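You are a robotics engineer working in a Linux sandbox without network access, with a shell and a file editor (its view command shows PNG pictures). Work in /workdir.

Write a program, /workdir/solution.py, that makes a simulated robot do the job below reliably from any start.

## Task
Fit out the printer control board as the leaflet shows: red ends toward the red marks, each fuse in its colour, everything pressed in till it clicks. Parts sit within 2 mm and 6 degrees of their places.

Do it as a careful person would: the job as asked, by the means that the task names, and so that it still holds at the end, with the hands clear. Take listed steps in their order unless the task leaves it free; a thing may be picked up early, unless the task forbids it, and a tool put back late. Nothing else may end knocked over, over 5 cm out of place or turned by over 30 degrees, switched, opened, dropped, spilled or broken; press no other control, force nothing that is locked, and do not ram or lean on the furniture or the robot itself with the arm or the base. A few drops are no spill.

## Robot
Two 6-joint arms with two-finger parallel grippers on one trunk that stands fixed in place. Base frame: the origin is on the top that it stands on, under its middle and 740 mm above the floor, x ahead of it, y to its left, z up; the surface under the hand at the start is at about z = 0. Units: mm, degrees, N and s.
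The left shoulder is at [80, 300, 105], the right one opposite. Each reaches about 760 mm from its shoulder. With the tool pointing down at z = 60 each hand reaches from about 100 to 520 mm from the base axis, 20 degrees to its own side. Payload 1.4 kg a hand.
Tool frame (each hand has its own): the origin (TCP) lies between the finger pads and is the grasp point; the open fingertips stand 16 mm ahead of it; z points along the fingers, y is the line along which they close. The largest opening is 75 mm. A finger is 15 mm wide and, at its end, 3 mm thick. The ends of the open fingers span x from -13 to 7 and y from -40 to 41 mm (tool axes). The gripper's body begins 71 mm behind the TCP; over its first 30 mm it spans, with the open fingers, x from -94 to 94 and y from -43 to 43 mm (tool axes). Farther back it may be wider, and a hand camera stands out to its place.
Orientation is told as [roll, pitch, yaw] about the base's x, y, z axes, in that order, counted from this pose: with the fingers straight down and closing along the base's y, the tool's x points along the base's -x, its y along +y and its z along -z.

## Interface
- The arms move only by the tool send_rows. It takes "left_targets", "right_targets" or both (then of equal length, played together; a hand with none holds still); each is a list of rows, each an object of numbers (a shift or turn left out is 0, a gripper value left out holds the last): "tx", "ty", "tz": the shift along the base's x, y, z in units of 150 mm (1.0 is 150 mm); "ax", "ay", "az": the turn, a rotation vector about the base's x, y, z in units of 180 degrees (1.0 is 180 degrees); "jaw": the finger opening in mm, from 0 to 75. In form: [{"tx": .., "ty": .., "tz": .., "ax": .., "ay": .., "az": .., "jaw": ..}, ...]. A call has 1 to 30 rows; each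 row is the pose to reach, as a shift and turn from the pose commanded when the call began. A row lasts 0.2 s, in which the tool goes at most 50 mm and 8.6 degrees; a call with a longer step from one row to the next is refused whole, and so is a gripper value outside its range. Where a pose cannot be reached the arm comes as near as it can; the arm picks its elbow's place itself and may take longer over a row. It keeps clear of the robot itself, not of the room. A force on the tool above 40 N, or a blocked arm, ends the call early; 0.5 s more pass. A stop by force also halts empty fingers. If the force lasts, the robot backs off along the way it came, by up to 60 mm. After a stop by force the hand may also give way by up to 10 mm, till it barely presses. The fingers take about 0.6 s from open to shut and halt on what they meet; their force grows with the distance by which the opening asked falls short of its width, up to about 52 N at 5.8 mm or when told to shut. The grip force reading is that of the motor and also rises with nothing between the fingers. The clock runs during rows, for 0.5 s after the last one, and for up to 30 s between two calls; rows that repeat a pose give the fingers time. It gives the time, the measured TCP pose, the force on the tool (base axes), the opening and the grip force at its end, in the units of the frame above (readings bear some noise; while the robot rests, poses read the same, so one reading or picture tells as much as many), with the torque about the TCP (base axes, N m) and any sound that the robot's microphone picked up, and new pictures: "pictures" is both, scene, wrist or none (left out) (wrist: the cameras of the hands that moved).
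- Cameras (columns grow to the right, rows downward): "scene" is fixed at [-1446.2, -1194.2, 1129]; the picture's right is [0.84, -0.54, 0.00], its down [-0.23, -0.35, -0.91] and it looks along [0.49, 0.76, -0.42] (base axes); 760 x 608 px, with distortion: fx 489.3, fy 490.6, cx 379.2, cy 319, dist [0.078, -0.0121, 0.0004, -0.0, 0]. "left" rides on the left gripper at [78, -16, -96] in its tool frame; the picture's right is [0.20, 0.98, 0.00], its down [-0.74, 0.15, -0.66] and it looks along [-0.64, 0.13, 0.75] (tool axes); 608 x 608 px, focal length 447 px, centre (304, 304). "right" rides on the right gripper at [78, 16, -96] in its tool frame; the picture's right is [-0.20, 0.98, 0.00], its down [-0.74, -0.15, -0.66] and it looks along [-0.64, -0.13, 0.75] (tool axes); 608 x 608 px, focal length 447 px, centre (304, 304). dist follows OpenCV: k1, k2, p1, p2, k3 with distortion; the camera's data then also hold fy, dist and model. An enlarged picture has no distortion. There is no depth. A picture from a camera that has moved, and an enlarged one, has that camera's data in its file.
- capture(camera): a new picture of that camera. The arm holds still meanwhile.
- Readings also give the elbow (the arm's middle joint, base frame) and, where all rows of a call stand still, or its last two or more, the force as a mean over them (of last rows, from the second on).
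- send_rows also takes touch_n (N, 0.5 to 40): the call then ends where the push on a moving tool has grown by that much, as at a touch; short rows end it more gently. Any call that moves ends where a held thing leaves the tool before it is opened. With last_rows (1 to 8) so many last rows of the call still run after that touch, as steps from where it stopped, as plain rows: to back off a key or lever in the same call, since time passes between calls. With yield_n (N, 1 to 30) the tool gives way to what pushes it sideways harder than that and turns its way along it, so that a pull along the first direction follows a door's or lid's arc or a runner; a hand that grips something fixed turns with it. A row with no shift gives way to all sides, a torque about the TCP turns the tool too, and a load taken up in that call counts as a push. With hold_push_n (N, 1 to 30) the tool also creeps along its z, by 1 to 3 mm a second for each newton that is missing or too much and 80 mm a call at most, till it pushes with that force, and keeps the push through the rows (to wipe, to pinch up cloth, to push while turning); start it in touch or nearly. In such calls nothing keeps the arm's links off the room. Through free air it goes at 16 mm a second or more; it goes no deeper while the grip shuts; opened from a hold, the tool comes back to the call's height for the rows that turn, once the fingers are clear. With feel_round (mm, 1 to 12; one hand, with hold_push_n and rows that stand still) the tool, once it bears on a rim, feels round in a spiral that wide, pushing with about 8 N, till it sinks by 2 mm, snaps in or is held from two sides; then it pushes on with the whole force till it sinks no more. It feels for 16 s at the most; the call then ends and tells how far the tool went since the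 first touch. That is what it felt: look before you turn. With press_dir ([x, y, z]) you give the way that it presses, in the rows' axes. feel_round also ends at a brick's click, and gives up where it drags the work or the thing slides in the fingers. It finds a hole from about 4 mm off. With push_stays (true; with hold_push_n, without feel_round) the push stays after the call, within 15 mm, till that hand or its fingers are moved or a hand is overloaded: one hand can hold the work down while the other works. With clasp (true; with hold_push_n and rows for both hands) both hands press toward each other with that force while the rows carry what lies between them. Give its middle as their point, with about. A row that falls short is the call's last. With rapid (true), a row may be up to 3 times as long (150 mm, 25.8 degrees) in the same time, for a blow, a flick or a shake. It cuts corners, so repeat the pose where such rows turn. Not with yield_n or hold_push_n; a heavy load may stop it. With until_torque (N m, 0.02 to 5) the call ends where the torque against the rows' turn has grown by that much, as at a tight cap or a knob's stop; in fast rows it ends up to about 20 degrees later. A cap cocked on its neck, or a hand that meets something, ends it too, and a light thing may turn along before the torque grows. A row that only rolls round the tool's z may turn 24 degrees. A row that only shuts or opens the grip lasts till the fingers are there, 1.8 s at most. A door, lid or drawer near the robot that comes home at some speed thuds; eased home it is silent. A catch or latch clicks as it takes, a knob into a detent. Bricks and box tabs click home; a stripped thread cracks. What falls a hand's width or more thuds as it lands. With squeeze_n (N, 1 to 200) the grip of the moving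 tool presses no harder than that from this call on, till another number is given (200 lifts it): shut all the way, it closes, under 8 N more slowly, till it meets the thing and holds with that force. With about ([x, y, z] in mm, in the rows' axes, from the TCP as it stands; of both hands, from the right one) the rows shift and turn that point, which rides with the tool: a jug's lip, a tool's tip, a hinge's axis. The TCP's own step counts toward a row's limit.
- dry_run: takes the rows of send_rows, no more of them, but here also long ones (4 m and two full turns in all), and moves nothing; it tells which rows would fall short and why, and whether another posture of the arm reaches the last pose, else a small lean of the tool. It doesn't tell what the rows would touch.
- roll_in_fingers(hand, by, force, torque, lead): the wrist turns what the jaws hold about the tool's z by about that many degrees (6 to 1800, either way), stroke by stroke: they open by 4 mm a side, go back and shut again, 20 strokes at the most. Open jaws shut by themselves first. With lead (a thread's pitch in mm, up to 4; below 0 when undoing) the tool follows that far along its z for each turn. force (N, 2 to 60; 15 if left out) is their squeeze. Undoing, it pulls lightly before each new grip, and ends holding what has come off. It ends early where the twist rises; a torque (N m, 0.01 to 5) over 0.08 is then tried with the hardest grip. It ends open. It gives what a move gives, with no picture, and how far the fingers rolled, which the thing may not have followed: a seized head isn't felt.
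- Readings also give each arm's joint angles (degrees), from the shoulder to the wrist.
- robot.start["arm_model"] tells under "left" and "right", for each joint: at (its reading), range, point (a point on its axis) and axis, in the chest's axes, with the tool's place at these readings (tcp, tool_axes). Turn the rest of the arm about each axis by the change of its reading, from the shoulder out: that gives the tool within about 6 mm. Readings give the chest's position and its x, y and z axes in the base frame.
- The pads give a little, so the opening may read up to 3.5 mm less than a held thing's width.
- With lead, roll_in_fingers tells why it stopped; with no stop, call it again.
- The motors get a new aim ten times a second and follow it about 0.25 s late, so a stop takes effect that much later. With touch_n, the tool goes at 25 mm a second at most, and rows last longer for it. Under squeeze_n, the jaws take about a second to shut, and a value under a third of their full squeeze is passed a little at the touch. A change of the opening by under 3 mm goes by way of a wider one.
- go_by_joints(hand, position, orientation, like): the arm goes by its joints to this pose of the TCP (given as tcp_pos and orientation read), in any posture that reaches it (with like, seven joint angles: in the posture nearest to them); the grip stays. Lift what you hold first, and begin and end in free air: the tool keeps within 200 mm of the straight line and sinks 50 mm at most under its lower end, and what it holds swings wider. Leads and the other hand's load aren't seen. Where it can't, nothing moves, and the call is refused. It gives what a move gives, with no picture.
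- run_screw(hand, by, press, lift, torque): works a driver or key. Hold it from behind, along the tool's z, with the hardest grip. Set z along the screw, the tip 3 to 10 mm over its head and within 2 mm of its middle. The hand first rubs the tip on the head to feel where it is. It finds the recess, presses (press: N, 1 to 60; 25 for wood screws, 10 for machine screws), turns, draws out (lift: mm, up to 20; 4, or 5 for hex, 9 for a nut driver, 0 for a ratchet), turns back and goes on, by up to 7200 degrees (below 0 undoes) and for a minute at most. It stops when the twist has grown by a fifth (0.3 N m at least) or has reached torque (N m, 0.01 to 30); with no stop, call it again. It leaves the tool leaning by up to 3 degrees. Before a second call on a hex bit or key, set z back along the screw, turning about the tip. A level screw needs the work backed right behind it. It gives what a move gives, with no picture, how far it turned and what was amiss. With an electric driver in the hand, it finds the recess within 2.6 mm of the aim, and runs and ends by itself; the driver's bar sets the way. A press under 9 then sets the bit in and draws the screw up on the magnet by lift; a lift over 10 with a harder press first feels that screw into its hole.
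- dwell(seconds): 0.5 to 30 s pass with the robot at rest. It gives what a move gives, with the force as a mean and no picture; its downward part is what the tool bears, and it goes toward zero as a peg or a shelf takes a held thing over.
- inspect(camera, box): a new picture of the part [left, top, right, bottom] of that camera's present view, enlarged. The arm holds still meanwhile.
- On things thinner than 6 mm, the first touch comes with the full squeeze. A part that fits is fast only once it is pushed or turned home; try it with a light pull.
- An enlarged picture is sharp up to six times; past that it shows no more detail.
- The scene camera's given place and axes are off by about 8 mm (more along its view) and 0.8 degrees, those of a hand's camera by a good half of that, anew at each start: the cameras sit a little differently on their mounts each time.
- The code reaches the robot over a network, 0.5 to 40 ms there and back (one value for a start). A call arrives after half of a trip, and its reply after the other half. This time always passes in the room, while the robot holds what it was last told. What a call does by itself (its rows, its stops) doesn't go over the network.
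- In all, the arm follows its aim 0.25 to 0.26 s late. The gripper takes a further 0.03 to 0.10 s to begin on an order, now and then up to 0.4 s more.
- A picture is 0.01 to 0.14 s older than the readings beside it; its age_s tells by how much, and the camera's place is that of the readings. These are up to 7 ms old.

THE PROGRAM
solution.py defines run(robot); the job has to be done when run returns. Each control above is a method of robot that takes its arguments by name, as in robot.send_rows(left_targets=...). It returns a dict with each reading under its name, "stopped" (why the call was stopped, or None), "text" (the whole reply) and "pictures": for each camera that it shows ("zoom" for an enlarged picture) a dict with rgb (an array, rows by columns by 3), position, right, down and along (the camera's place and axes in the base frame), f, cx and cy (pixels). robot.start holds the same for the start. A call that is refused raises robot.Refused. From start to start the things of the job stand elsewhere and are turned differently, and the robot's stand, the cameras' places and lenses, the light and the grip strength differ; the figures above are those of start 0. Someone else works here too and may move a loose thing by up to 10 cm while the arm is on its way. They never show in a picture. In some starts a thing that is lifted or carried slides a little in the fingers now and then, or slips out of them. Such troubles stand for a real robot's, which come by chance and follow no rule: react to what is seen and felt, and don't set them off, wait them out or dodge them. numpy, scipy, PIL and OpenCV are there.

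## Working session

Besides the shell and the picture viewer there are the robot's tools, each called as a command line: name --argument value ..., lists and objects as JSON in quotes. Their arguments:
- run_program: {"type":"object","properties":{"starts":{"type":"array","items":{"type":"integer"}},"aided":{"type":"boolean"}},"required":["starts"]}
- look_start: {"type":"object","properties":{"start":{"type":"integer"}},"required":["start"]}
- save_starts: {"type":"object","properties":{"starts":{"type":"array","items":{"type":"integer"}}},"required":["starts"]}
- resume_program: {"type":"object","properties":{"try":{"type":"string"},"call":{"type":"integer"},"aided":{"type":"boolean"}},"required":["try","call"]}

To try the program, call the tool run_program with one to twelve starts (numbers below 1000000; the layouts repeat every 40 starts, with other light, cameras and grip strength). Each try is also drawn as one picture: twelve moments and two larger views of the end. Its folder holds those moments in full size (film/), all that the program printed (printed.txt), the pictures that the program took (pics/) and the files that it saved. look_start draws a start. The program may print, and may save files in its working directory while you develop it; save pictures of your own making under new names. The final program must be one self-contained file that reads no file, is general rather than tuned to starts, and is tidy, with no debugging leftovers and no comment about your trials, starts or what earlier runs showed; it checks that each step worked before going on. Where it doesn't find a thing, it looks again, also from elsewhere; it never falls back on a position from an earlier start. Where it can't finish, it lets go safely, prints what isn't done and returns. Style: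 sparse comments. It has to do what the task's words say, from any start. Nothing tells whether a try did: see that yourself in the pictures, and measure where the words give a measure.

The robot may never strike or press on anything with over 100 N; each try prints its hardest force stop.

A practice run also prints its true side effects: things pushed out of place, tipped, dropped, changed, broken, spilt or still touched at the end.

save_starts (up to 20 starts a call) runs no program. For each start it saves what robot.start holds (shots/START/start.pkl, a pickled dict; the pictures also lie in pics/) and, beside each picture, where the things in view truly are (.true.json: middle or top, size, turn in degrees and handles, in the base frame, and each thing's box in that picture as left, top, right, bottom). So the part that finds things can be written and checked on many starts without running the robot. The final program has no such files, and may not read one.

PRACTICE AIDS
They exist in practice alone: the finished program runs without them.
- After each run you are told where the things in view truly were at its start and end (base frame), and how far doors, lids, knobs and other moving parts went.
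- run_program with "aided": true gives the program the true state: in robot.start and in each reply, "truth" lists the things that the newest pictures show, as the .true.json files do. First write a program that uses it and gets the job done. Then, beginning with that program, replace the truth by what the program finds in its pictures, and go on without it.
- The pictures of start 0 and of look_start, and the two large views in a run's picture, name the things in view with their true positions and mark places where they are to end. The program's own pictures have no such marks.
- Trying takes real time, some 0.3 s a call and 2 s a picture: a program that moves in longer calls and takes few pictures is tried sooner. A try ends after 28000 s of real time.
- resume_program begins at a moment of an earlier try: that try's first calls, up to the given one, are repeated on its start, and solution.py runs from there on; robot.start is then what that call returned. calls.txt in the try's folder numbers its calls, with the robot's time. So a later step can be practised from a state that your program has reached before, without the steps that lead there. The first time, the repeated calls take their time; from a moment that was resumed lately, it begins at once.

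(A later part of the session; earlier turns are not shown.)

```bash
cd /workdir; ls; ls src dev; wc -l src/*.py; cat dev/mk.sh; cat dev/sm.sh
```

```text
alltruth.txt
dev
pics
runs
shots
solution.py
src
start0
dev:
an_bridge.py
an_drop.py
an_dry.py
an_dry2.py
an_err.py
an_err2.py
an_err3.py
an_hold.py
an_hold2.py
an_mid.py
an_pass.py
an_seat.py
an_seat2.py
an_self.py
an_shal.py
an_small.py
an_stop.py
bak
cal_board.py
cal_finger.py
cal_finger2.py
cal_parts.py
calib.py
cover.py
dbg.py
ed.py
ends.py
geo_run.py
geo_run2.py
kin.py
lg.sh
lib.py
log.txt
mk.sh
mod_data.py
mont.py
o0000_board.jpg
ov.py
r_base.py
r_dry.py
r_err.py
r_fric.py
r_ho.py
r_mech.py
r_survey.py
r_tol.py
rect.py
replay.py
rs.py
rt.py
sm.sh
sv.py
sv2.py
t_board.py
t_bridge.py
t_col.py
t_leaf.py
t_meet.py
t_mod.py
t_mount.py
t_note.py
t_occ.py
t_plan.py
t_plan2.py
t_rec.py
t_route.py
t_take.py
t_tray.py
t_tray2.py
t_tray3.py
t_way.py
tr_next.py
truth
v2.py
v3.py
v4.py
v_tight.py

src:
a_geom.py
b_fit.py
c_parts.py
d_kin.py
e_arm.py
f_find.py
g_grip.py
h_world.py
i_plan.py
j_job.py
    80 src/a_geom.py
   239 src/b_fit.py
    54 src/c_parts.py
   104 src/d_kin.py
   216 src/e_arm.py
   236 src/f_find.py
   175 src/g_grip.py
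   132 src/h_world.py
   281 src/i_plan.py
   629 src/j_job.py
  2146 total
#!/bin/bash
# usage: mk.sh [extra files] -> solution.py with logging;  mk.sh final -> without
cd /workdir
if [ "$1" = final ]; then cat src/[a-z]_*.py | grep -v '#dbg' > solution.py; else cat src/[a-z]_*.py dev/dbg.py "$@" > solution.py; fi
python -c "import ast;ast.parse(open('solution.py').read())"
#!/bin/bash
# summary of the odd events in a run
for r in "$@"; do for d in /workdir/runs/$r; do echo "== $(basename $d) $(tail -1 $d/log.txt | cut -d' ' -f1-3)"; sed 's/ t[0-9]* c[0-9]*//; s/stepper driver/drv/; s/terminal block/term/; s/wireless module/mod/; s/stopped in row [0-9]* (\(.\)[a-z]* hand): /\1:/; s/the force on the tool//; s/(the readings.*//; s/changed by as.*//; s/(None None)//' $d/log.txt | grep -E 'SETBACK|DRAG|dragged| ! |way ' | grep -v 'heard: snap' | cut -c1-${W:-120} | head -${N:-22}; done; done
```

```bash
cd /workdir; cat src/a_geom.py src/b_fit.py src/c_parts.py
```

```text
import itertools
import re
from collections import namedtuple
from functools import cached_property, lru_cache

import cv2
import numpy as np
from scipy.optimize import least_squares
from scipy.sparse.csgraph import dijkstra
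from scipy.spatial.transform import Rotation

X, Y, Z = np.eye(3)
DOWN = np.diag([-1.0, 1.0, -1.0])


# ---------------------------------------------------------------- geometry

def unit(v):
    return v / (np.linalg.norm(v, axis=-1, keepdims=True) + 1e-12)


def rot(v):
    """Rotation matrix of a rotation vector in degrees."""
    return cv2.Rodrigues(np.radians(np.asarray(v, float)))[0]


def rotvec(R):
    return Rotation.from_matrix(R).as_rotvec(degrees=True)


def angle(a, b):
    return float(np.degrees(np.arccos(np.clip(unit(a) @ unit(b), -1, 1))))


def turn_onto(a, b):
    axis = np.cross(a, b)
    if np.linalg.norm(axis) < 1e-6:
        axis = np.cross(a, X if abs(a[0]) < 0.9 else Y)
    return rot(unit(axis) * angle(a, b))


def pose(R=np.eye(3), p=(0, 0, 0)):
    T = np.zeros(R.shape[:-2] + (4, 4))
    T[..., :3, :3], T[..., :3, 3], T[..., 3, 3] = R, p, 1
    return T


def inv(T):
    return pose(T[:3, :3].T, -T[:3, :3].T @ T[:3, 3])


def apply(T, points):
    return np.asarray(points, float) @ T[:3, :3].T + T[:3, 3]


def shifted(T, d):
    return pose(T[..., :3, :3], T[..., :3, 3] + d)


def turned(T, R, about):
    return pose(R @ T[:3, :3], about + R @ (T[:3, 3] - about))


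def gap(A, B):
    """Distance (mm) and angle (degrees) between two poses."""
    return (float(np.linalg.norm(A[:3, 3] - B[:3, 3])),
            float(np.linalg.norm(rotvec(A[:3, :3] @ B[:3, :3].T))))


def blend(A, B, s):
    return pose(rot(s * rotvec(B[:3, :3] @ A[:3, :3].T)) @ A[:3, :3], A[:3, 3] + s * (B[:3, 3] - A[:3, 3]))


def frame(x, y, z):
    u, _, vt = np.linalg.svd(np.array([x, y, z], float).T)
    return u @ vt


def heading(T):
    return float(np.degrees(np.arctan2(T[1, 0], T[0, 0])))


# ---------------------------------------------------------------- fitting box models to pictures

NONE, RED, BLUE, GREEN, TEAL, DARK, PALE, GOLD, PINK = range(9)
Sight = namedtuple("Sight", "T spread found")  # a pose, its covariance, and the share of the edges that were found
SIGNS = np.array(list(itertools.product((-1.0, 1.0), repeat=3)))


def box(colour, size, z0, x=0.0, y=0.0, bevel=0.0):
    return (x, y, z0 + size[2] / 2, size[0] / 2, size[1] / 2, size[2] / 2, colour, bevel)


class Shape:
    """A rigid thing made of coloured boxes, with sample points along its edges."""

    def __init__(self, boxes, step):
        self.boxes = b = np.array(boxes, float)
        self.mid, self.half, self.colour = b[:, :3], b[:, 3:6], b[:, 6].astype(int)
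        self.corners = self.mid[:, None] + self.half[:, None] * SIGNS
        self.low, self.high = self.corners.min((0, 1)), self.corners.max((0, 1))
        self.centre = (self.low + self.high) / 2
        self.radius = float(np.linalg.norm(self.corners - self.centre, axis=2).max())
        rows = []
        for k, (mid, half) in enumerate(zip(self.mid, self.half)):
            for a in range(3):
                n = max(int(2 * half[a] / step - 0.3), 0)
                e, e1, e2 = np.roll(np.eye(3), -a, 0)
                for s1, s2, i in itertools.product((-1, 1), (-1, 1), range(n)):
                    p = mid + half * (s1 * e1 + s2 * e2 + e * (2 * (i + 1) / (n + 1) - 1))
                    rows.append([*p, *e, *(s1 * e1), *(s2 * e2), k, b[k, 7]])
        rows = np.array(rows)
        self.point, self.along, self.n1, self.n2 = (rows[:, i:i + 3] for i in (0, 3, 6, 9))
        self.owner, self.bevel = rows[:, 12].astype(int), rows[:, 13]

    def cast(self, eye, points):
        """First box, face and distance on the rays from eye through points."""
        d = unit(points - eye).astype(np.float32).T
        d[d == 0] = 1e-9
        mid = (self.mid - eye).astype(np.float32).T[:, None] / d[..., None]
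        half = self.half.astype(np.float32).T[:, None] / np.abs(d)[..., None]
        near = mid - half
        t = near.max(0)
        t[(t > (mid + half).min(0)) | (t < 0)] = np.inf
        first, n = t.argmin(1), np.arange(len(points))
        return np.where(np.isfinite(t[n, first]), first, -1), near[:, n, first].argmax(0), t[n, first]

    def edges(self, T, pic):
        """The edge samples in view when T poses the shape in the camera: place, axes and both colours."""
        eye = inv(T)[:3, 3]
        v = eye - self.point
        f1, f2 = (v * self.n1).sum(1) > 0, (v * self.n2).sum(1) > 0
        i = np.flatnonzero((f1 | f2) & pic.sees(pic.project(apply(T, self.point))))
        v, outline, diagonal = v[i], (f1 ^ f2)[i], self.n1[i] + self.n2[i]
        out = unit(np.cross(self.along[i], v))
        out *= np.sign((out * diagonal).sum(1) + 1e-9)[:, None]
        dist = np.linalg.norm(v, axis=1)
        b_in, f_in, t_in = self.cast(eye, self.point[i] - 0.12 * out)
        b_out, f_out, t_out = self.cast(eye, self.point[i] + 0.12 * out)
        c_in, c_out = self.colour[b_in], np.where(b_out < 0, NONE, self.colour[b_out])
        ok = (b_in == self.owner[i]) & (np.abs(t_in - dist) < 1.0) & (t_out > dist - 1.0)
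        ok &= ~((c_in == c_out) & (f_in == f_out) & (t_out < dist + 1.0)) & (c_in != NONE)
        points = self.point[i] + self.bevel[i, None] * (np.where(outline[:, None], out, diagonal * 0.707) - diagonal)
        return [a[ok] for a in (points, self.along[i], out, c_in, c_out)]

    def draw(self, T, project, size):
        """Picture of the shape's colours when T poses it in the camera."""
        image = np.zeros((size, size), np.uint8)
        uv = np.round(project(apply(T, self.corners)) * 16).clip(-1e6, 1e6).astype(np.int32)
        d = inv(T)[:3, 3] - self.mid
        between = self.mid[:, None] - self.mid[None]
        apart = np.abs(between) > self.half[:, None] + self.half[None] - 0.15
        ahead = np.sign(between) * np.sign(d)[None] * (np.abs(d) > self.half)[None] > 0
        covers = (apart & ahead).any(2) & ~(apart & ~ahead & ahead.transpose(1, 0, 2)).any(2)
        covers &= ~covers.T
        below = covers.sum(1) - ranks(np.linalg.norm(d, axis=1))
        for _ in self.mid:
            k = int(below.argmin())
            below -= covers[:, k]
            below[k] = np.inf
            cv2.fillConvexPoly(image, cv2.convexHull(uv[k]), int(self.colour[k]) or PINK + 1, 8, 4)
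        return image


def ranks(values):
    return np.argsort(np.argsort(values)) / len(values)


def ramp(x, a, b):
    return np.clip((x - a) / (b - a), 0, 1)


def colour_maps(rgb):
    """How well each pixel fits each colour, from 0 to 255."""
    h, s, v = cv2.split(cv2.cvtColor(rgb / 255, cv2.COLOR_RGB2HSV))
    lit = ramp(v * s, 0.04, 0.10)

    def hue(mid, width, pale, rich):
        off = np.abs(h - mid)
        return ramp(np.minimum(off, 360 - off), width + 8, width) * ramp(s, pale, rich) * lit

    maps = {NONE: 0 * h, RED: hue(2, 7, 0.35, 0.50), BLUE: hue(223, 14, 0.25, 0.42), GREEN: hue(136, 24, 0.16, 0.30),
            TEAL: hue(188, 14, 0.18, 0.32), GOLD: hue(36, 14, 0.45, 0.60)}
    maps[PINK] = hue(343, 12, 0.10, 0.17) * (1 - maps[RED])
    plain = 1 - np.max(list(maps.values()), 0)
    maps[DARK], maps[PALE] = ramp(v, 0.42, 0.28) * plain, ramp(v, 0.25, 0.40) * plain
    return np.array([(255 * maps[c]).astype(np.uint8) for c in sorted(maps)])


def sample(image, uv):
    uv = uv.astype(np.float32)
    return cv2.remap(image, uv[..., 0], uv[..., 1], cv2.INTER_LINEAR, borderMode=cv2.BORDER_REPLICATE)


def match_edges(edges, T, pic, reach, fine):
    """Search across each edge for its place in the picture: by colour, or finely by contrast too."""
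    if not fine:
        edges = [a[edges[3] != edges[4]] for a in edges]
    points, along, out, c_in, c_out = edges
    if len(points) < 8:
        return None
    uv = pic.project(apply(T, points))
    along = unit(pic.project(apply(T, points + 0.1 * along)) - uv)
    normal = along[:, ::-1] * [1, -1]
    normal *= np.sign(((pic.project(apply(T, points + 0.1 * out)) - uv) * normal).sum(1))[:, None]
    n, w = 8, 3
    pitch = max(reach / n, 0.4 if fine else 0.6)
    line = uv[:, None] + (np.arange(-n - w, n + w + 1) * pitch)[:, None] * normal[:, None]
    line = line.clip(0, pic.size - 1)
    stack = pic.maps.reshape(-1, pic.size)
    p_in, p_out = (sample(stack, line + c[:, None, None] * [0, pic.size]) / 255 for c in (c_in, c_out))
    p_out = np.where((c_out == NONE)[:, None], 1 - p_in, p_out)

    def sides(a):
        c = np.cumsum(np.concatenate([a[:, :1] * 0, a], 1), 1)
        return (c[:, w:-w - 1] - c[:, :-2 * w - 1]) / w, (c[:, 2 * w + 1:] - c[:, w + 1:-w]) / w

    before, after = sides(p_in - p_out)
    curve = score = (before - after) / 2
    if fine:
        rgb = sum(sample(pic.smooth, line + k * along[:, None]) for k in (-1.5, 0, 1.5)) / 3
        k, end = max(1, int(round(0.8 / pitch))), line.shape[1] - w
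        curve = np.linalg.norm(rgb[:, w + k:end + k] - rgb[:, w - k:end - k], axis=2)
        likely = np.where((c_in == c_out)[:, None], 0.5 * np.minimum(*sides(p_in)), ramp(score, -0.05, 0.25))
        metal = (c_in == PALE) & (c_out == NONE)
        likely[metal] = np.maximum(likely[metal], 0.5)
        peak = np.zeros(curve.shape, bool)
        peak[:, 1:-1] = (curve[:, 1:-1] >= curve[:, :-2]) & (curve[:, 1:-1] > curve[:, 2:])
        score = peak * likely * curve / (curve + 25) * (curve > 6)
    rows = np.arange(len(points))
    best = (score * (1 - 0.5 * (np.arange(-n, n + 1) / n) ** 2))[:, 1:-1].argmax(1) + 1
    a, b, c = (curve[rows, best + k] for k in (-1, 0, 1))
    offset = (best - n + np.clip(0.5 * (c - a) / np.maximum(2 * b - a - c, 1e-6), -0.5, 0.5)) * pitch
    weight = score[rows, best]
    return points, normal, uv + offset[:, None] * normal, weight * (weight > (0.08 if fine else 0.2)), c_in != c_out


def offset(T, other, centre):
    """Shift of the centre and turn that lead from T to other, in T's axes."""
    d = inv(T) @ other
    return np.r_[apply(d, centre) - centre, rotvec(d[:3, :3])]


def fit(shape, T, pics, reaches, prior, spread):
    """Refine a shape's pose in pictures; prior and spread are the pose expected and its covariance.

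    Edges are sought within each of the reaches (mm), the last two times finely."""
    found, known = 0.0, np.linalg.inv(spread)
    info = known
    for step, reach in enumerate(reaches):
        left = len(reaches) - step
        if step == 0 or left in (2, 4):
            edges = [shape.edges(pic.back @ T, pic) for pic in pics]
        matches = []
        for pic, seen in zip(pics, edges):
            local = pic.back @ T
            pixels = max(reach * pic.f / max(apply(local, shape.centre)[2], 60.0), 2.5)
            match = match_edges(seen, local, pic, pixels, left <= 2)
            if match:
                matches.append((pic, pic.back, pixels, *match))
        if not matches:
            return Sight(T, spread, 0.0)
        for cut in (0.8, 0.5, 0.35, 0.3):
            info, pull, hits, total = known.copy(), known @ offset(T, prior, shape.centre), 0, 5
            for pic, back, pixels, points, normal, target, weight, strong in matches:
                local = back @ T
                p = apply(local, points)
                r = ((target - pic.project(p)) * normal).sum(1)
                g = np.c_[normal, -(normal * p[:, :2]).sum(1) / p[:, 2]] * (pic.f / p[:, 2:]) @ local[:3, :3]
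                J = np.c_[g, np.radians(np.cross(points - shape.centre, g))]
                w = weight / (1 + (r / (cut * pixels)) ** 2) ** 2 / (0.5 + (0.3 * pixels) ** 2) * 0.25
                info += J.T @ (J * w[:, None])
                pull += J.T @ (w * r)
                hits += ((weight > 0) & (np.abs(r) < 0.45 * pixels) & strong).sum()
                total += strong.sum()
            found, x = hits / total, np.linalg.solve(info, pull)
            T = T @ shifted(turned(np.eye(4), rot(x[3:]), shape.centre), x[:3])
    return Sight(T, np.linalg.inv(info), found)


def clearest(sights):
    return max(sights, key=lambda sight: sight.found)


class Patch:
    """A shrunken part of a picture round a point, in which poses of a shape are scored by their colours."""
    GAIN = {RED: 2.0, BLUE: 1.5, GREEN: 1.0, TEAL: 1.0, DARK: 0.7, PALE: 0.15, GOLD: 0.5}

    def __init__(self, pic, shape, point, slack):
        self.pic, self.shape, self.back, self.T = pic, shape, pic.back, pic.T
        p = apply(self.back, point)
        self.middle = pic.project(p)
        self.side = 56 if shape.radius < 50 else 130
        reach = shape.radius * (1.1 if shape.radius < 50 else 1.35)
        self.scale = self.side / (2 * reach * pic.f / max(p[2], 60))
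        self.pitch = 2 * reach / self.side
        self.slack = int(np.ceil(slack / self.pitch))
        size = self.side + 2 * self.slack
        M = np.c_[np.eye(2) * self.scale, (size - 1) / 2 - self.middle * self.scale]

        def shrink(a):
            blur = 2 * int(0.5 / self.scale) + 1
            return cv2.warpAffine(cv2.blur(a, (blur, blur)), M, (size, size)).astype(np.float32) / 255

        self.seen = shrink(255 * (pic.hidden == 0).astype(np.uint8))
        self.gain = {c: (shrink(pic.maps[c]) * (self.GAIN[c] + 0.8) - 0.8) * self.seen
                     for c in set(shape.colour) & set(self.GAIN)}

    def slide(self, T):
        """Best shift of the posed shape across the view: score, its share of the most possible, pose."""
        pic, side = self.pic, self.side
        image = self.shape.draw(self.back @ T, lambda p: (pic.project(p) - self.middle) * self.scale + (side - 1) / 2,
                                side)
        masks = {c: (image == c).astype(np.float32) for c in self.gain}
        total = sum(cv2.matchTemplate(self.gain[c], masks[c], cv2.TM_CCORR) for c in masks)
        v, u = np.unravel_index(total.argmax(), total.shape)
        most = sum(self.GAIN[c] * (self.seen[v:v + side, u:u + side] * masks[c]).sum() for c in masks)
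        R = turn_onto(pic.ray(self.middle), pic.ray(self.middle + (np.array([u, v]) - self.slack) / self.scale))
        return total[v, u] * self.pitch ** 2, total[v, u] / (most + 1.0), self.T @ pose(R) @ self.back @ T


# ---------------------------------------------------------------- the board and its parts
# A part's origin lies under the middle of its pins, its red end toward +y. The board's lies on the table.

PCB = 39.6
LEAN = np.radians(63)  # of the leaflet
SIDES = (-1, 1)


def pins(x, z0=0.0, height=6.0):
    return [box(GOLD, (0.6, 0.6, height), z0, s * x, (k - 3.5) * 2.54) for s in SIDES for k in range(8)]


def driver_boxes():
    return ([box(PALE, (15.3, 17.0, 1.6), 8.4, y=-1.65), box(RED, (15.5, 3.5, 1.8), 8.3, y=8.6, bevel=0.1),
             box(RED, (9.0, 3.6, 5.4), 10.0, y=8.6, bevel=0.4), box(BLUE, (10.3, 14.0, 3.2), 10.0, y=-1.0, bevel=0.1)]
            + [box(BLUE, (0.95, 14.0, 8.8), 13.2, k * 2.34, -1.0, 0.15) for k in range(-2, 3)]
            + [box(DARK, (2.4, 20.2, 2.4), 6.0, s * 6.35) for s in SIDES] + pins(6.35))


def fuse_boxes(colour):
    return ([box(colour, (5.0, 19.1, 2.0), 17.0, bevel=0.4), box(colour, (3.9, 18.9, 10.5), 6.5, bevel=0.5)]
            + [box(PALE, (0.8, 5.15, 6.5), 0.0, y=s * 4.65) for s in SIDES])


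def terminal_boxes():
    return ([box(GREEN, (20.3, 13.0, 15.0), 8.0, bevel=0.6), box(GREEN, (19.7, 7.6, 8.0), 0.0, bevel=0.3)]
            + [box(DARK, (3.2, 0.1, 4.0), 12.0, (k - 1.5) * 5.08, s * 6.52) for k in range(4) for s in SIDES]
            + [box(PALE, (3.1, 3.1, 0.1), 23.0, (k - 1.5) * 5.08) for k in range(4)])


def module_boxes():
    return ([box(DARK, (22.4, 23.4, 1.6), 8.4, y=-1.7), box(RED, (22.6, 3.5, 1.8), 8.3, y=11.75),
             box(DARK, (13.2, 18.0, 3.9), 10.0, y=-2.0, bevel=0.3),  # the can's sides mirror the dark board
             box(PALE, (13.2, 18.0, 0.7), 13.9, y=-2.0, bevel=0.3)]
            + [box(DARK, (2.5, 20.3, 2.4), 6.0, s * 9.0) for s in SIDES] + pins(9.0))


def bridge_boxes():
    return ([box(TEAL, (206, 44, 4), 30, bevel=0.2)]
            + [box(TEAL, (14, 44, 30), 0, s * 96, bevel=0.2) for s in SIDES]
            + [box(DARK, (40, 40, 10), 34, s * 40, bevel=1.5) for s in SIDES])


def board_boxes():
    boxes = [box(GREEN, (210, 104, 1.6), PCB - 1.6), box(DARK, (14, 14, 1.6), PCB, 11, -7),
             box(RED, (8.1, 22.1, 8.5), PCB, -78, -27, 0.2), box(BLUE, (8.1, 22.1, 8.5), PCB, -46, -27, 0.2)]
    for x, y, half, mark, ahead in [(k * 33, 22, 6.35, 18, 16.5) for k in range(-2, 3)] + [(74, -26, 9, 22, 18.6)]:
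        boxes += [box(DARK, (5.2, 23.2, 8.5), PCB, x + s * half, y, 0.1) for s in SIDES]
        boxes += [box(RED, (mark, 5.6, 0.1), PCB, x, y + ahead)]
    boxes += [box(GREEN, (24.5, 12.5, 8.5), PCB, x, -30, 0.2) for x in (-8, 31)]
    boxes += [box(GOLD, (6, 6, 13), PCB, s * 96, 22, 2.9) for s in SIDES]
    return boxes + [box(NONE, (6, 6, 7), PCB, (k - 1.5) * 33, 45) for k in range(4)]
```

```bash
cd /workdir; cat src/d_kin.py src/e_arm.py
```

```text
# ---------------------------------------------------------------- arm and gripper

LOW = np.array([-148.0, -88, 2, -88, 2, -118])
HIGH = np.array([173.0, 118, 175, 88, 178, 118])
PLAY = np.array([0.06, 0.15, 0.06, 0.2, 0.27, 0.3])  # how far each joint trails its command
AHEAD = np.array([[0.0, 0, 1], [0, 1, 0], [-1, 0, 0]])
UPPER, FORE, WRIST, HAND = 264.0, np.array([245.05, 0, 60.05]), 74.0, np.array([166.3, 0, -44.0])
# Cross-sections of a finger in tool axes: z, least and greatest x, inner and outer face.
FINGER = np.array([[16, -5, 4.4, 0, 1.2], [14.5, -7.6, 6.1, 0, 2.5], [-10.4, -29.4, 5.2, 0.55, 7.6],
                   [-25, -38.9, 5.6, 1.8, 13.3], [-45, -43.5, 4.9, 3, 22.3], [-54, -63, 5, 3.5, 25],
                   [-62, -95, 5, 3.5, 26]])


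def spin(axis, degrees):
    a = np.radians(degrees)
    R = np.zeros(np.shape(a) + (3, 3))
    i, j = (axis + 1) % 3, (axis + 2) % 3
    R[..., axis, axis] = 1
    R[..., i, i] = R[..., j, j] = np.cos(a)
    R[..., j, i], R[..., i, j] = np.sin(a), -np.sin(a)
    return R


def links(side, q):
    """Tool poses and the places of shoulder, elbow and both wrist joints, for rows of joint angles."""
    q = np.moveaxis(np.asarray(q, float), -1, 0)
    base = spin(2, -side * q[0])
    shoulder = np.array([60.0, 300.0 * side, 105.1]) + base @ (20 * X)
    elbow = shoulder + base @ spin(1, q[1]) @ (UPPER * Z)
    wrist = elbow + base @ spin(1, q[1] + q[2] - 90) @ FORE
    R = base @ spin(1, q[1] + q[2] + q[3] - 90)
    knuckle = wrist + R @ (WRIST * X)
    R = R @ spin(2, side * (q[4] - 90)) @ spin(0, -side * q[5])
    return pose(R @ AHEAD, knuckle + R @ HAND), np.stack([shoulder, elbow, wrist, knuckle], -2)


def outreach(q):
    """How far the wrist lies ahead of the first joint's axis. Near that axis the arm loses its way."""
    upper, fore, wrist = np.radians(np.cumsum(np.moveaxis(q, -1, 0)[1:4], 0))
    return 20 + UPPER * np.sin(upper) + FORE[0] * np.sin(fore) - FORE[2] * np.cos(fore) + WRIST * np.sin(wrist)


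def joints(side, T):
    """Joint angles for tool poses."""
    R = T[..., :3, :3] @ AHEAD.T
    w = T[..., :3, 3] - R @ HAND - [60.0, 300.0 * side, 105.1]
    turn = np.degrees(np.arctan2(w[..., 1], w[..., 0]))
    M = spin(2, -turn) @ R
    pitch = np.arctan2(-M[..., 2, 0], M[..., 0, 0])
    r = np.hypot(w[..., 0], w[..., 1]) - 20 - WRIST * np.cos(pitch)
    z = w[..., 2] + WRIST * np.sin(pitch)
    fore = np.linalg.norm(FORE)
    stretch = (r * r + z * z - UPPER ** 2 - fore ** 2) / (2 * UPPER * fore)
    bend = np.arccos(np.clip(stretch, -1, 1))
    q2 = np.degrees(np.arctan2(r, z) - np.arctan2(fore * np.sin(bend), UPPER + fore * np.cos(bend)))
    q3 = np.degrees(bend + np.arctan2(FORE[2], FORE[0]))
    return np.stack([-side * turn, q2, q3, np.degrees(pitch) + 90 - q2 - q3,
                     90 + side * np.degrees(np.arcsin(np.clip(M[..., 1, 0], -1, 1))),
                     -side * np.degrees(np.arctan2(-M[..., 1, 2], M[..., 1, 1]))], -1)


def finger_outlines(pic, tool, opening, sections=FINGER):
    """Convex outlines in the picture that together cover both fingers of a tool posed in the camera."""
    outlines = []
    for s in SIDES:
        corners = [[[x, s * (opening / 2 + y), z] for x in (x0, x1) for y in (inner, outer)]
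                   for z, x0, x1, inner, outer in sections]
        uv = pic.project(apply(tool, corners)).astype(np.float32)
        outlines += [cv2.convexHull(uv[k:k + 2].reshape(-1, 2))[:, 0] for k in range(len(uv) - 1)]
    return outlines


def find_mount(pics, mount, opening):
    """The camera's true pose in the tool frame, from the outline of the dark, open fingers."""
    light = cv2.GaussianBlur(np.max([p.rgb.max(2) for p in pics], 0).astype(np.float32), (0, 0), 0.7)
    level = cv2.threshold(light.astype(np.uint8), 0, 1, cv2.THRESH_OTSU)[0]
    dark = cv2.morphologyEx((light < 0.85 * level).astype(np.uint8), cv2.MORPH_OPEN, np.ones((3, 3)))
    edge = np.vstack([c[:, 0] for c in cv2.findContours(dark, cv2.RETR_LIST, cv2.CHAIN_APPROX_NONE)[0]])
    edge = edge[(edge[:, 1] > 150) & (edge[:, 1] < 380) & (edge[:, 0] > 8) & (edge[:, 0] < 600)][::2]
    slope = np.dstack([cv2.Sobel(light, cv2.CV_32F, 1, 0), cv2.Sobel(light, cv2.CV_32F, 0, 1)])
    across, ts = unit(slope[edge[:, 1], edge[:, 0]]), np.arange(-3, 3.1, 0.25)
    w = np.linalg.norm(sample(slope, edge[:, None] + ts[:, None] * across[:, None]), axis=2) ** 4 + 1e-9
    edge = edge + across * (w @ ts / w.sum(1))[:, None]

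    def misfit(shift, points=edge):
        outside = []
        for outline in finger_outlines(pics[0], inv(shifted(mount, shift)), opening, FINGER[:5]):
            normal = unit(np.roll(outline, -1, 0) - outline)[:, ::-1] * [1, -1]
            outside.append((points @ normal.T - (outline * normal).sum(1)).max(1))
        return np.min(outside, 0)

    def slopes(shift):
        return (np.array([misfit(shift + 0.02 * e) for e in np.eye(3)]) - misfit(shift)).T / 0.02

    def polished(shift):
        for scale in (10, 3, 0.7):
            shift = least_squares(misfit, shift, slopes, loss="cauchy", f_scale=scale, xtol=1e-3, ftol=1e-4).x
        return shift

    grid = np.array(list(itertools.product(range(-15, 16, 5), range(-12, 13, 4), range(-18, 19, 6))), float)
    starts = sorted(grid, key=lambda t: np.minimum(np.abs(misfit(t, edge[::5])), 20).sum())[:8]
    return shifted(mount, min(map(polished, starts), key=lambda t: np.minimum(np.abs(misfit(t)), 3).sum()))


class Picture:
    """A hand camera's picture. Its pose follows the arm's calibration."""

    def __init__(self, data, arm):
        self.rgb, self.size = np.ascontiguousarray(data["rgb"]), len(data["rgb"])
        self.f, self.c = float(data["f"]), np.array([data["cx"], data["cy"]], float) - 0.5
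        self.arm, self.angles, self.opening = arm, arm.angles, arm.opening

    @property
    def T(self):
        return self.arm.placed(tuple(self.angles))[0]

    @property
    def back(self):
        return self.arm.placed(tuple(self.angles))[1]

    @cached_property
    def smooth(self):
        return cv2.GaussianBlur(self.rgb * self.arm.balance, (0, 0), 0.7)

    @cached_property
    def maps(self):
        return colour_maps(self.smooth)

    @cached_property
    def hidden(self):
        """The pixels that the hand itself covers."""
        mask = np.zeros((self.size, self.size), np.uint8)
        for outline in finger_outlines(self, inv(self.arm.mount), self.opening):
            cv2.fillConvexPoly(mask, outline.clip(-1e5, 1e5).round().astype(np.int32), 1)
        mask[max(0, int(self.c[1] + 0.32 * self.f)):] = 1
        return grow(mask, 1 + self.f / 400)

    def trim(self):
        """Free what can be computed again."""
        for name in ("smooth", "maps", "hidden"):
            self.__dict__.pop(name, None)

    def project(self, points):
        return self.f * points[..., :2] / np.maximum(points[..., 2:], 1.0) + self.c

    def pixel(self, points):
        return self.project(apply(self.back, points))

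    def ray(self, uv):
        uv = np.asarray(uv, float)
        return unit(np.concatenate([(uv - self.c) / self.f, np.ones(uv.shape[:-1] + (1,))], -1))

    def point(self, uv, z):
        """Where the rays through pixels come down to a height."""
        d = self.ray(uv) @ self.T[:3, :3].T
        return self.T[:3, 3] + d * (z - self.T[2, 3]) / np.minimum(d[..., 2:], -0.05)

    def sees(self, uv, border=3):
        ok = ((uv > border) & (uv < self.size - 1 - border)).all(-1)
        at = uv[ok].round().astype(int)
        ok[ok] = self.hidden[at[:, 1], at[:, 0]] == 0
        return ok

    def drawing(self, shape, T):
        return shape.draw(self.back @ T, self.project, self.size)

    def hide(self, shape, T):
        self.hidden |= grow(self.drawing(shape, T) > 0, 1 + self.f / 400)

    def screen(self, shape, T, solids):
        """Hide those parts of a posed shape that solids stand in front of."""
        points = apply(T, shape.edges(self.back @ T, self)[0])
        rays = points[:, None] + unit(self.T[:3, 3] - points)[:, None] * np.arange(2, 90, 2)[:, None]
        mask = np.zeros_like(self.hidden)
        for behind in distances(rays, solids).reshape(len(solids), *rays.shape[:2]).min(2) < 0:
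            if behind.any():
                cv2.fillConvexPoly(mask, cv2.convexHull(self.pixel(points[behind]).round().astype(np.int32)), 1)
        self.hidden |= grow(mask, 1 + self.f / 400)


def grow(mask, radius):
    return cv2.dilate(mask.astype(np.uint8), np.ones((2 * int(radius) + 1,) * 2))


class Arm:
    """One arm with its camera. Poses are true ones: the readings with the joints' offsets added."""

    def __init__(self, robot, name):
        self.robot, self.name, self.side = robot, name, 1 if name == "left" else -1
        self.base = np.array([60.0, 300.0 * self.side, 0.0])
        self.lag, self.balance = np.zeros(6), np.ones(3, np.float32)
        self.held, self.clicked, self.barred = None, False, []
        self.middles = [0.0]  # where the camera has seen held parts centred, across the fingers
        self.read(robot.start)
        camera = robot.start["pictures"][name]
        axes = frame(camera["right"], camera["down"], camera["along"])
        self.seat = inv(self.reading) @ pose(axes, camera["position"])
        self.adjust(np.zeros(9))

    def adjust(self, errors):
        """Take on six joint offsets and the camera's turn on its seat."""
        self.errors, self.offsets, self.mount = errors, errors[:6], self.seat @ pose(rot(errors[6:]))

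        @lru_cache(64)
        def placed(angles):
            T = links(self.side, angles + self.offsets)[0] @ self.mount
            return T, inv(T)

        self.placed = placed

    def read(self, reply):
        R = Rotation.from_euler("xyz", reply[self.name + "_orientation"], degrees=True).as_matrix() @ DOWN
        self.reading = pose(R, reply[self.name + "_tcp_pos"])
        self.angles = joints(self.side, self.reading)
        self.force = np.array(reply[self.name + "_ft_force"], float)  #dbg
        self.opening = float(reply[self.name + "_grip_width"])
        self.stopped = reply.get("stopped")  #dbg
        for sound in re.findall("snap|click|pop", " ".join(re.findall("heard:.*", reply.get("text", "")))):
            self.clicked = sound != "pop"

    @property
    def T(self):
        return self.tool(self.angles)

    def tool(self, q):
        return links(self.side, q + self.offsets)[0]

    def solve(self, T):
        """Joint readings for tool poses, and their margins."""
        q = joints(self.side, T) - self.offsets
        return q, self.margin(q)

    def margin(self, q):
        """How many degrees joint readings stay inside their ranges and away from postures that were refused."""
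        return np.min([np.minimum(q - LOW, HIGH - q).min(-1), q[..., 2] - 27, outreach(q) / 2 - 18]
                      + [np.abs(q - other).max(-1) - 10 for other in self.barred], 0)

    def play(self, path, jaw=None, **options):
        """Send readings to reach, one a row. Tells whether they all ran."""
        origin = self.reading
        for first in range(0, len(path), 30):
            rows = []
            for T in path[first:first + 30]:
                values = np.r_[(T[:3, 3] - origin[:3, 3]) / 150, rotvec(T[:3, :3] @ origin[:3, :3].T) / 180]
                rows.append(dict(zip(("tx", "ty", "tz", "ax", "ay", "az"), values.tolist())))
                if jaw is not None:
                    rows[-1]["jaw"] = float(np.clip(jaw, 0, 75))
            try:
                reply = self.robot.send_rows(**{self.name + "_targets": rows}, **options)
            except self.robot.Refused:
                log("SETBACK REFUSED", rows[:2])  #dbg
                return False
            self.read(reply)
            if refused := re.search(r"row (\d+): the arm would meet the robot", reply["text"]):
                self.barred.append(joints(self.side, path[first + int(refused[1]) - 1]))
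            if reply["stopped"] or "out of reach" in reply["text"]:
                self.lag = np.zeros(6)
                return False
            origin = T
        self.lag = np.clip(self.lag + joints(self.side, origin) - self.angles, -PLAY, PLAY)
        return True

    def line(self, goal, step=25.0, **options):
        """Move the tool straight to a pose, allowing for the joints' friction."""
        q = self.solve(goal)[0]
        q = q + ramp(np.abs(q - self.angles), 0.03, 0.15) * (np.sign(q - self.angles) * PLAY - self.lag)
        goal = links(self.side, q.clip(LOW + 0.3, HIGH - 0.3))[0]
        far, turn = gap(self.reading, goal)
        n = int(max(far / step, turn / 6)) + 1
        return self.play([blend(self.reading, goal, (k + 1) / n) for k in range(n)], **options)

    def lower(self, goal, beyond, short):
        """Go down to a pose, or up to some mm beyond it. Tells whether it ended less than some mm short."""
        for attempt in range(4):  # friction may pass for a touch
            height = self.T[2, 3]
            if self.line(raised(goal, -beyond), step=5, touch_n=10) or self.T[2, 3] - goal[2, 3] < 2:
                return True
            if attempt and height - self.T[2, 3] < 1.5:
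                break
        return self.T[2, 3] - goal[2, 3] < short

    def settle(self, goal, tolerance, way=Z):
        """Close in on a pose till the fingertips are within a tolerance of it, or thrice that along a way."""
        for _ in range(4):
            miss = apply(self.T, 16 * Z) - apply(goal, 16 * Z)
            if np.linalg.norm(miss - 0.67 * way * (miss @ way)) < tolerance and gap(self.T, goal)[1] < 0.4 + tolerance:
                break
            if not self.line(goal):
                return False
        return True

    def swing(self, stops, **options):
        """Move through rows of joint readings."""
        path, q, s = [], self.angles, np.linspace(0, 1, 41)
        for goal in stops:
            fine = links(self.side, q + s[:, None] * (goal - q))[0]
            rows = np.cumsum([0] + [max(far / 40, turn / 7.5, 1e-6) for far, turn in map(gap, fine, fine[1:])])
            marks = np.interp(np.linspace(0, rows[-1], int(rows[-1]) + 2)[1:], rows, s)
            path += list(links(self.side, q + marks[:, None] * (goal - q))[0])
            q = goal
        return self.play(path, **options)

    def press(self, force, **options):
        return self.play([self.reading] * 5, hold_push_n=force, press_dir=[0, 0, -1], **options)

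    def jaws(self, opening):
        return self.play([self.reading], jaw=opening)

    def look(self):
        return Picture(self.robot.capture(camera=self.name)["pictures"][self.name], self)

    def zoom(self, point, radius):
        """An enlarged picture of what lies within a radius of a point."""
        p = apply(inv(self.T @ self.mount), point)
        half = int(np.clip(447 * radius / max(p[2], 1), 51, 304))
        u, v = np.clip(304 + 447 * p[:2] / max(p[2], 1), half, 608 - half).astype(int).tolist()
        reply = self.robot.inspect(camera=self.name, box=[u - half, v - half, u + half, v + half])
        return Picture(reply["pictures"]["zoom"], self)
```

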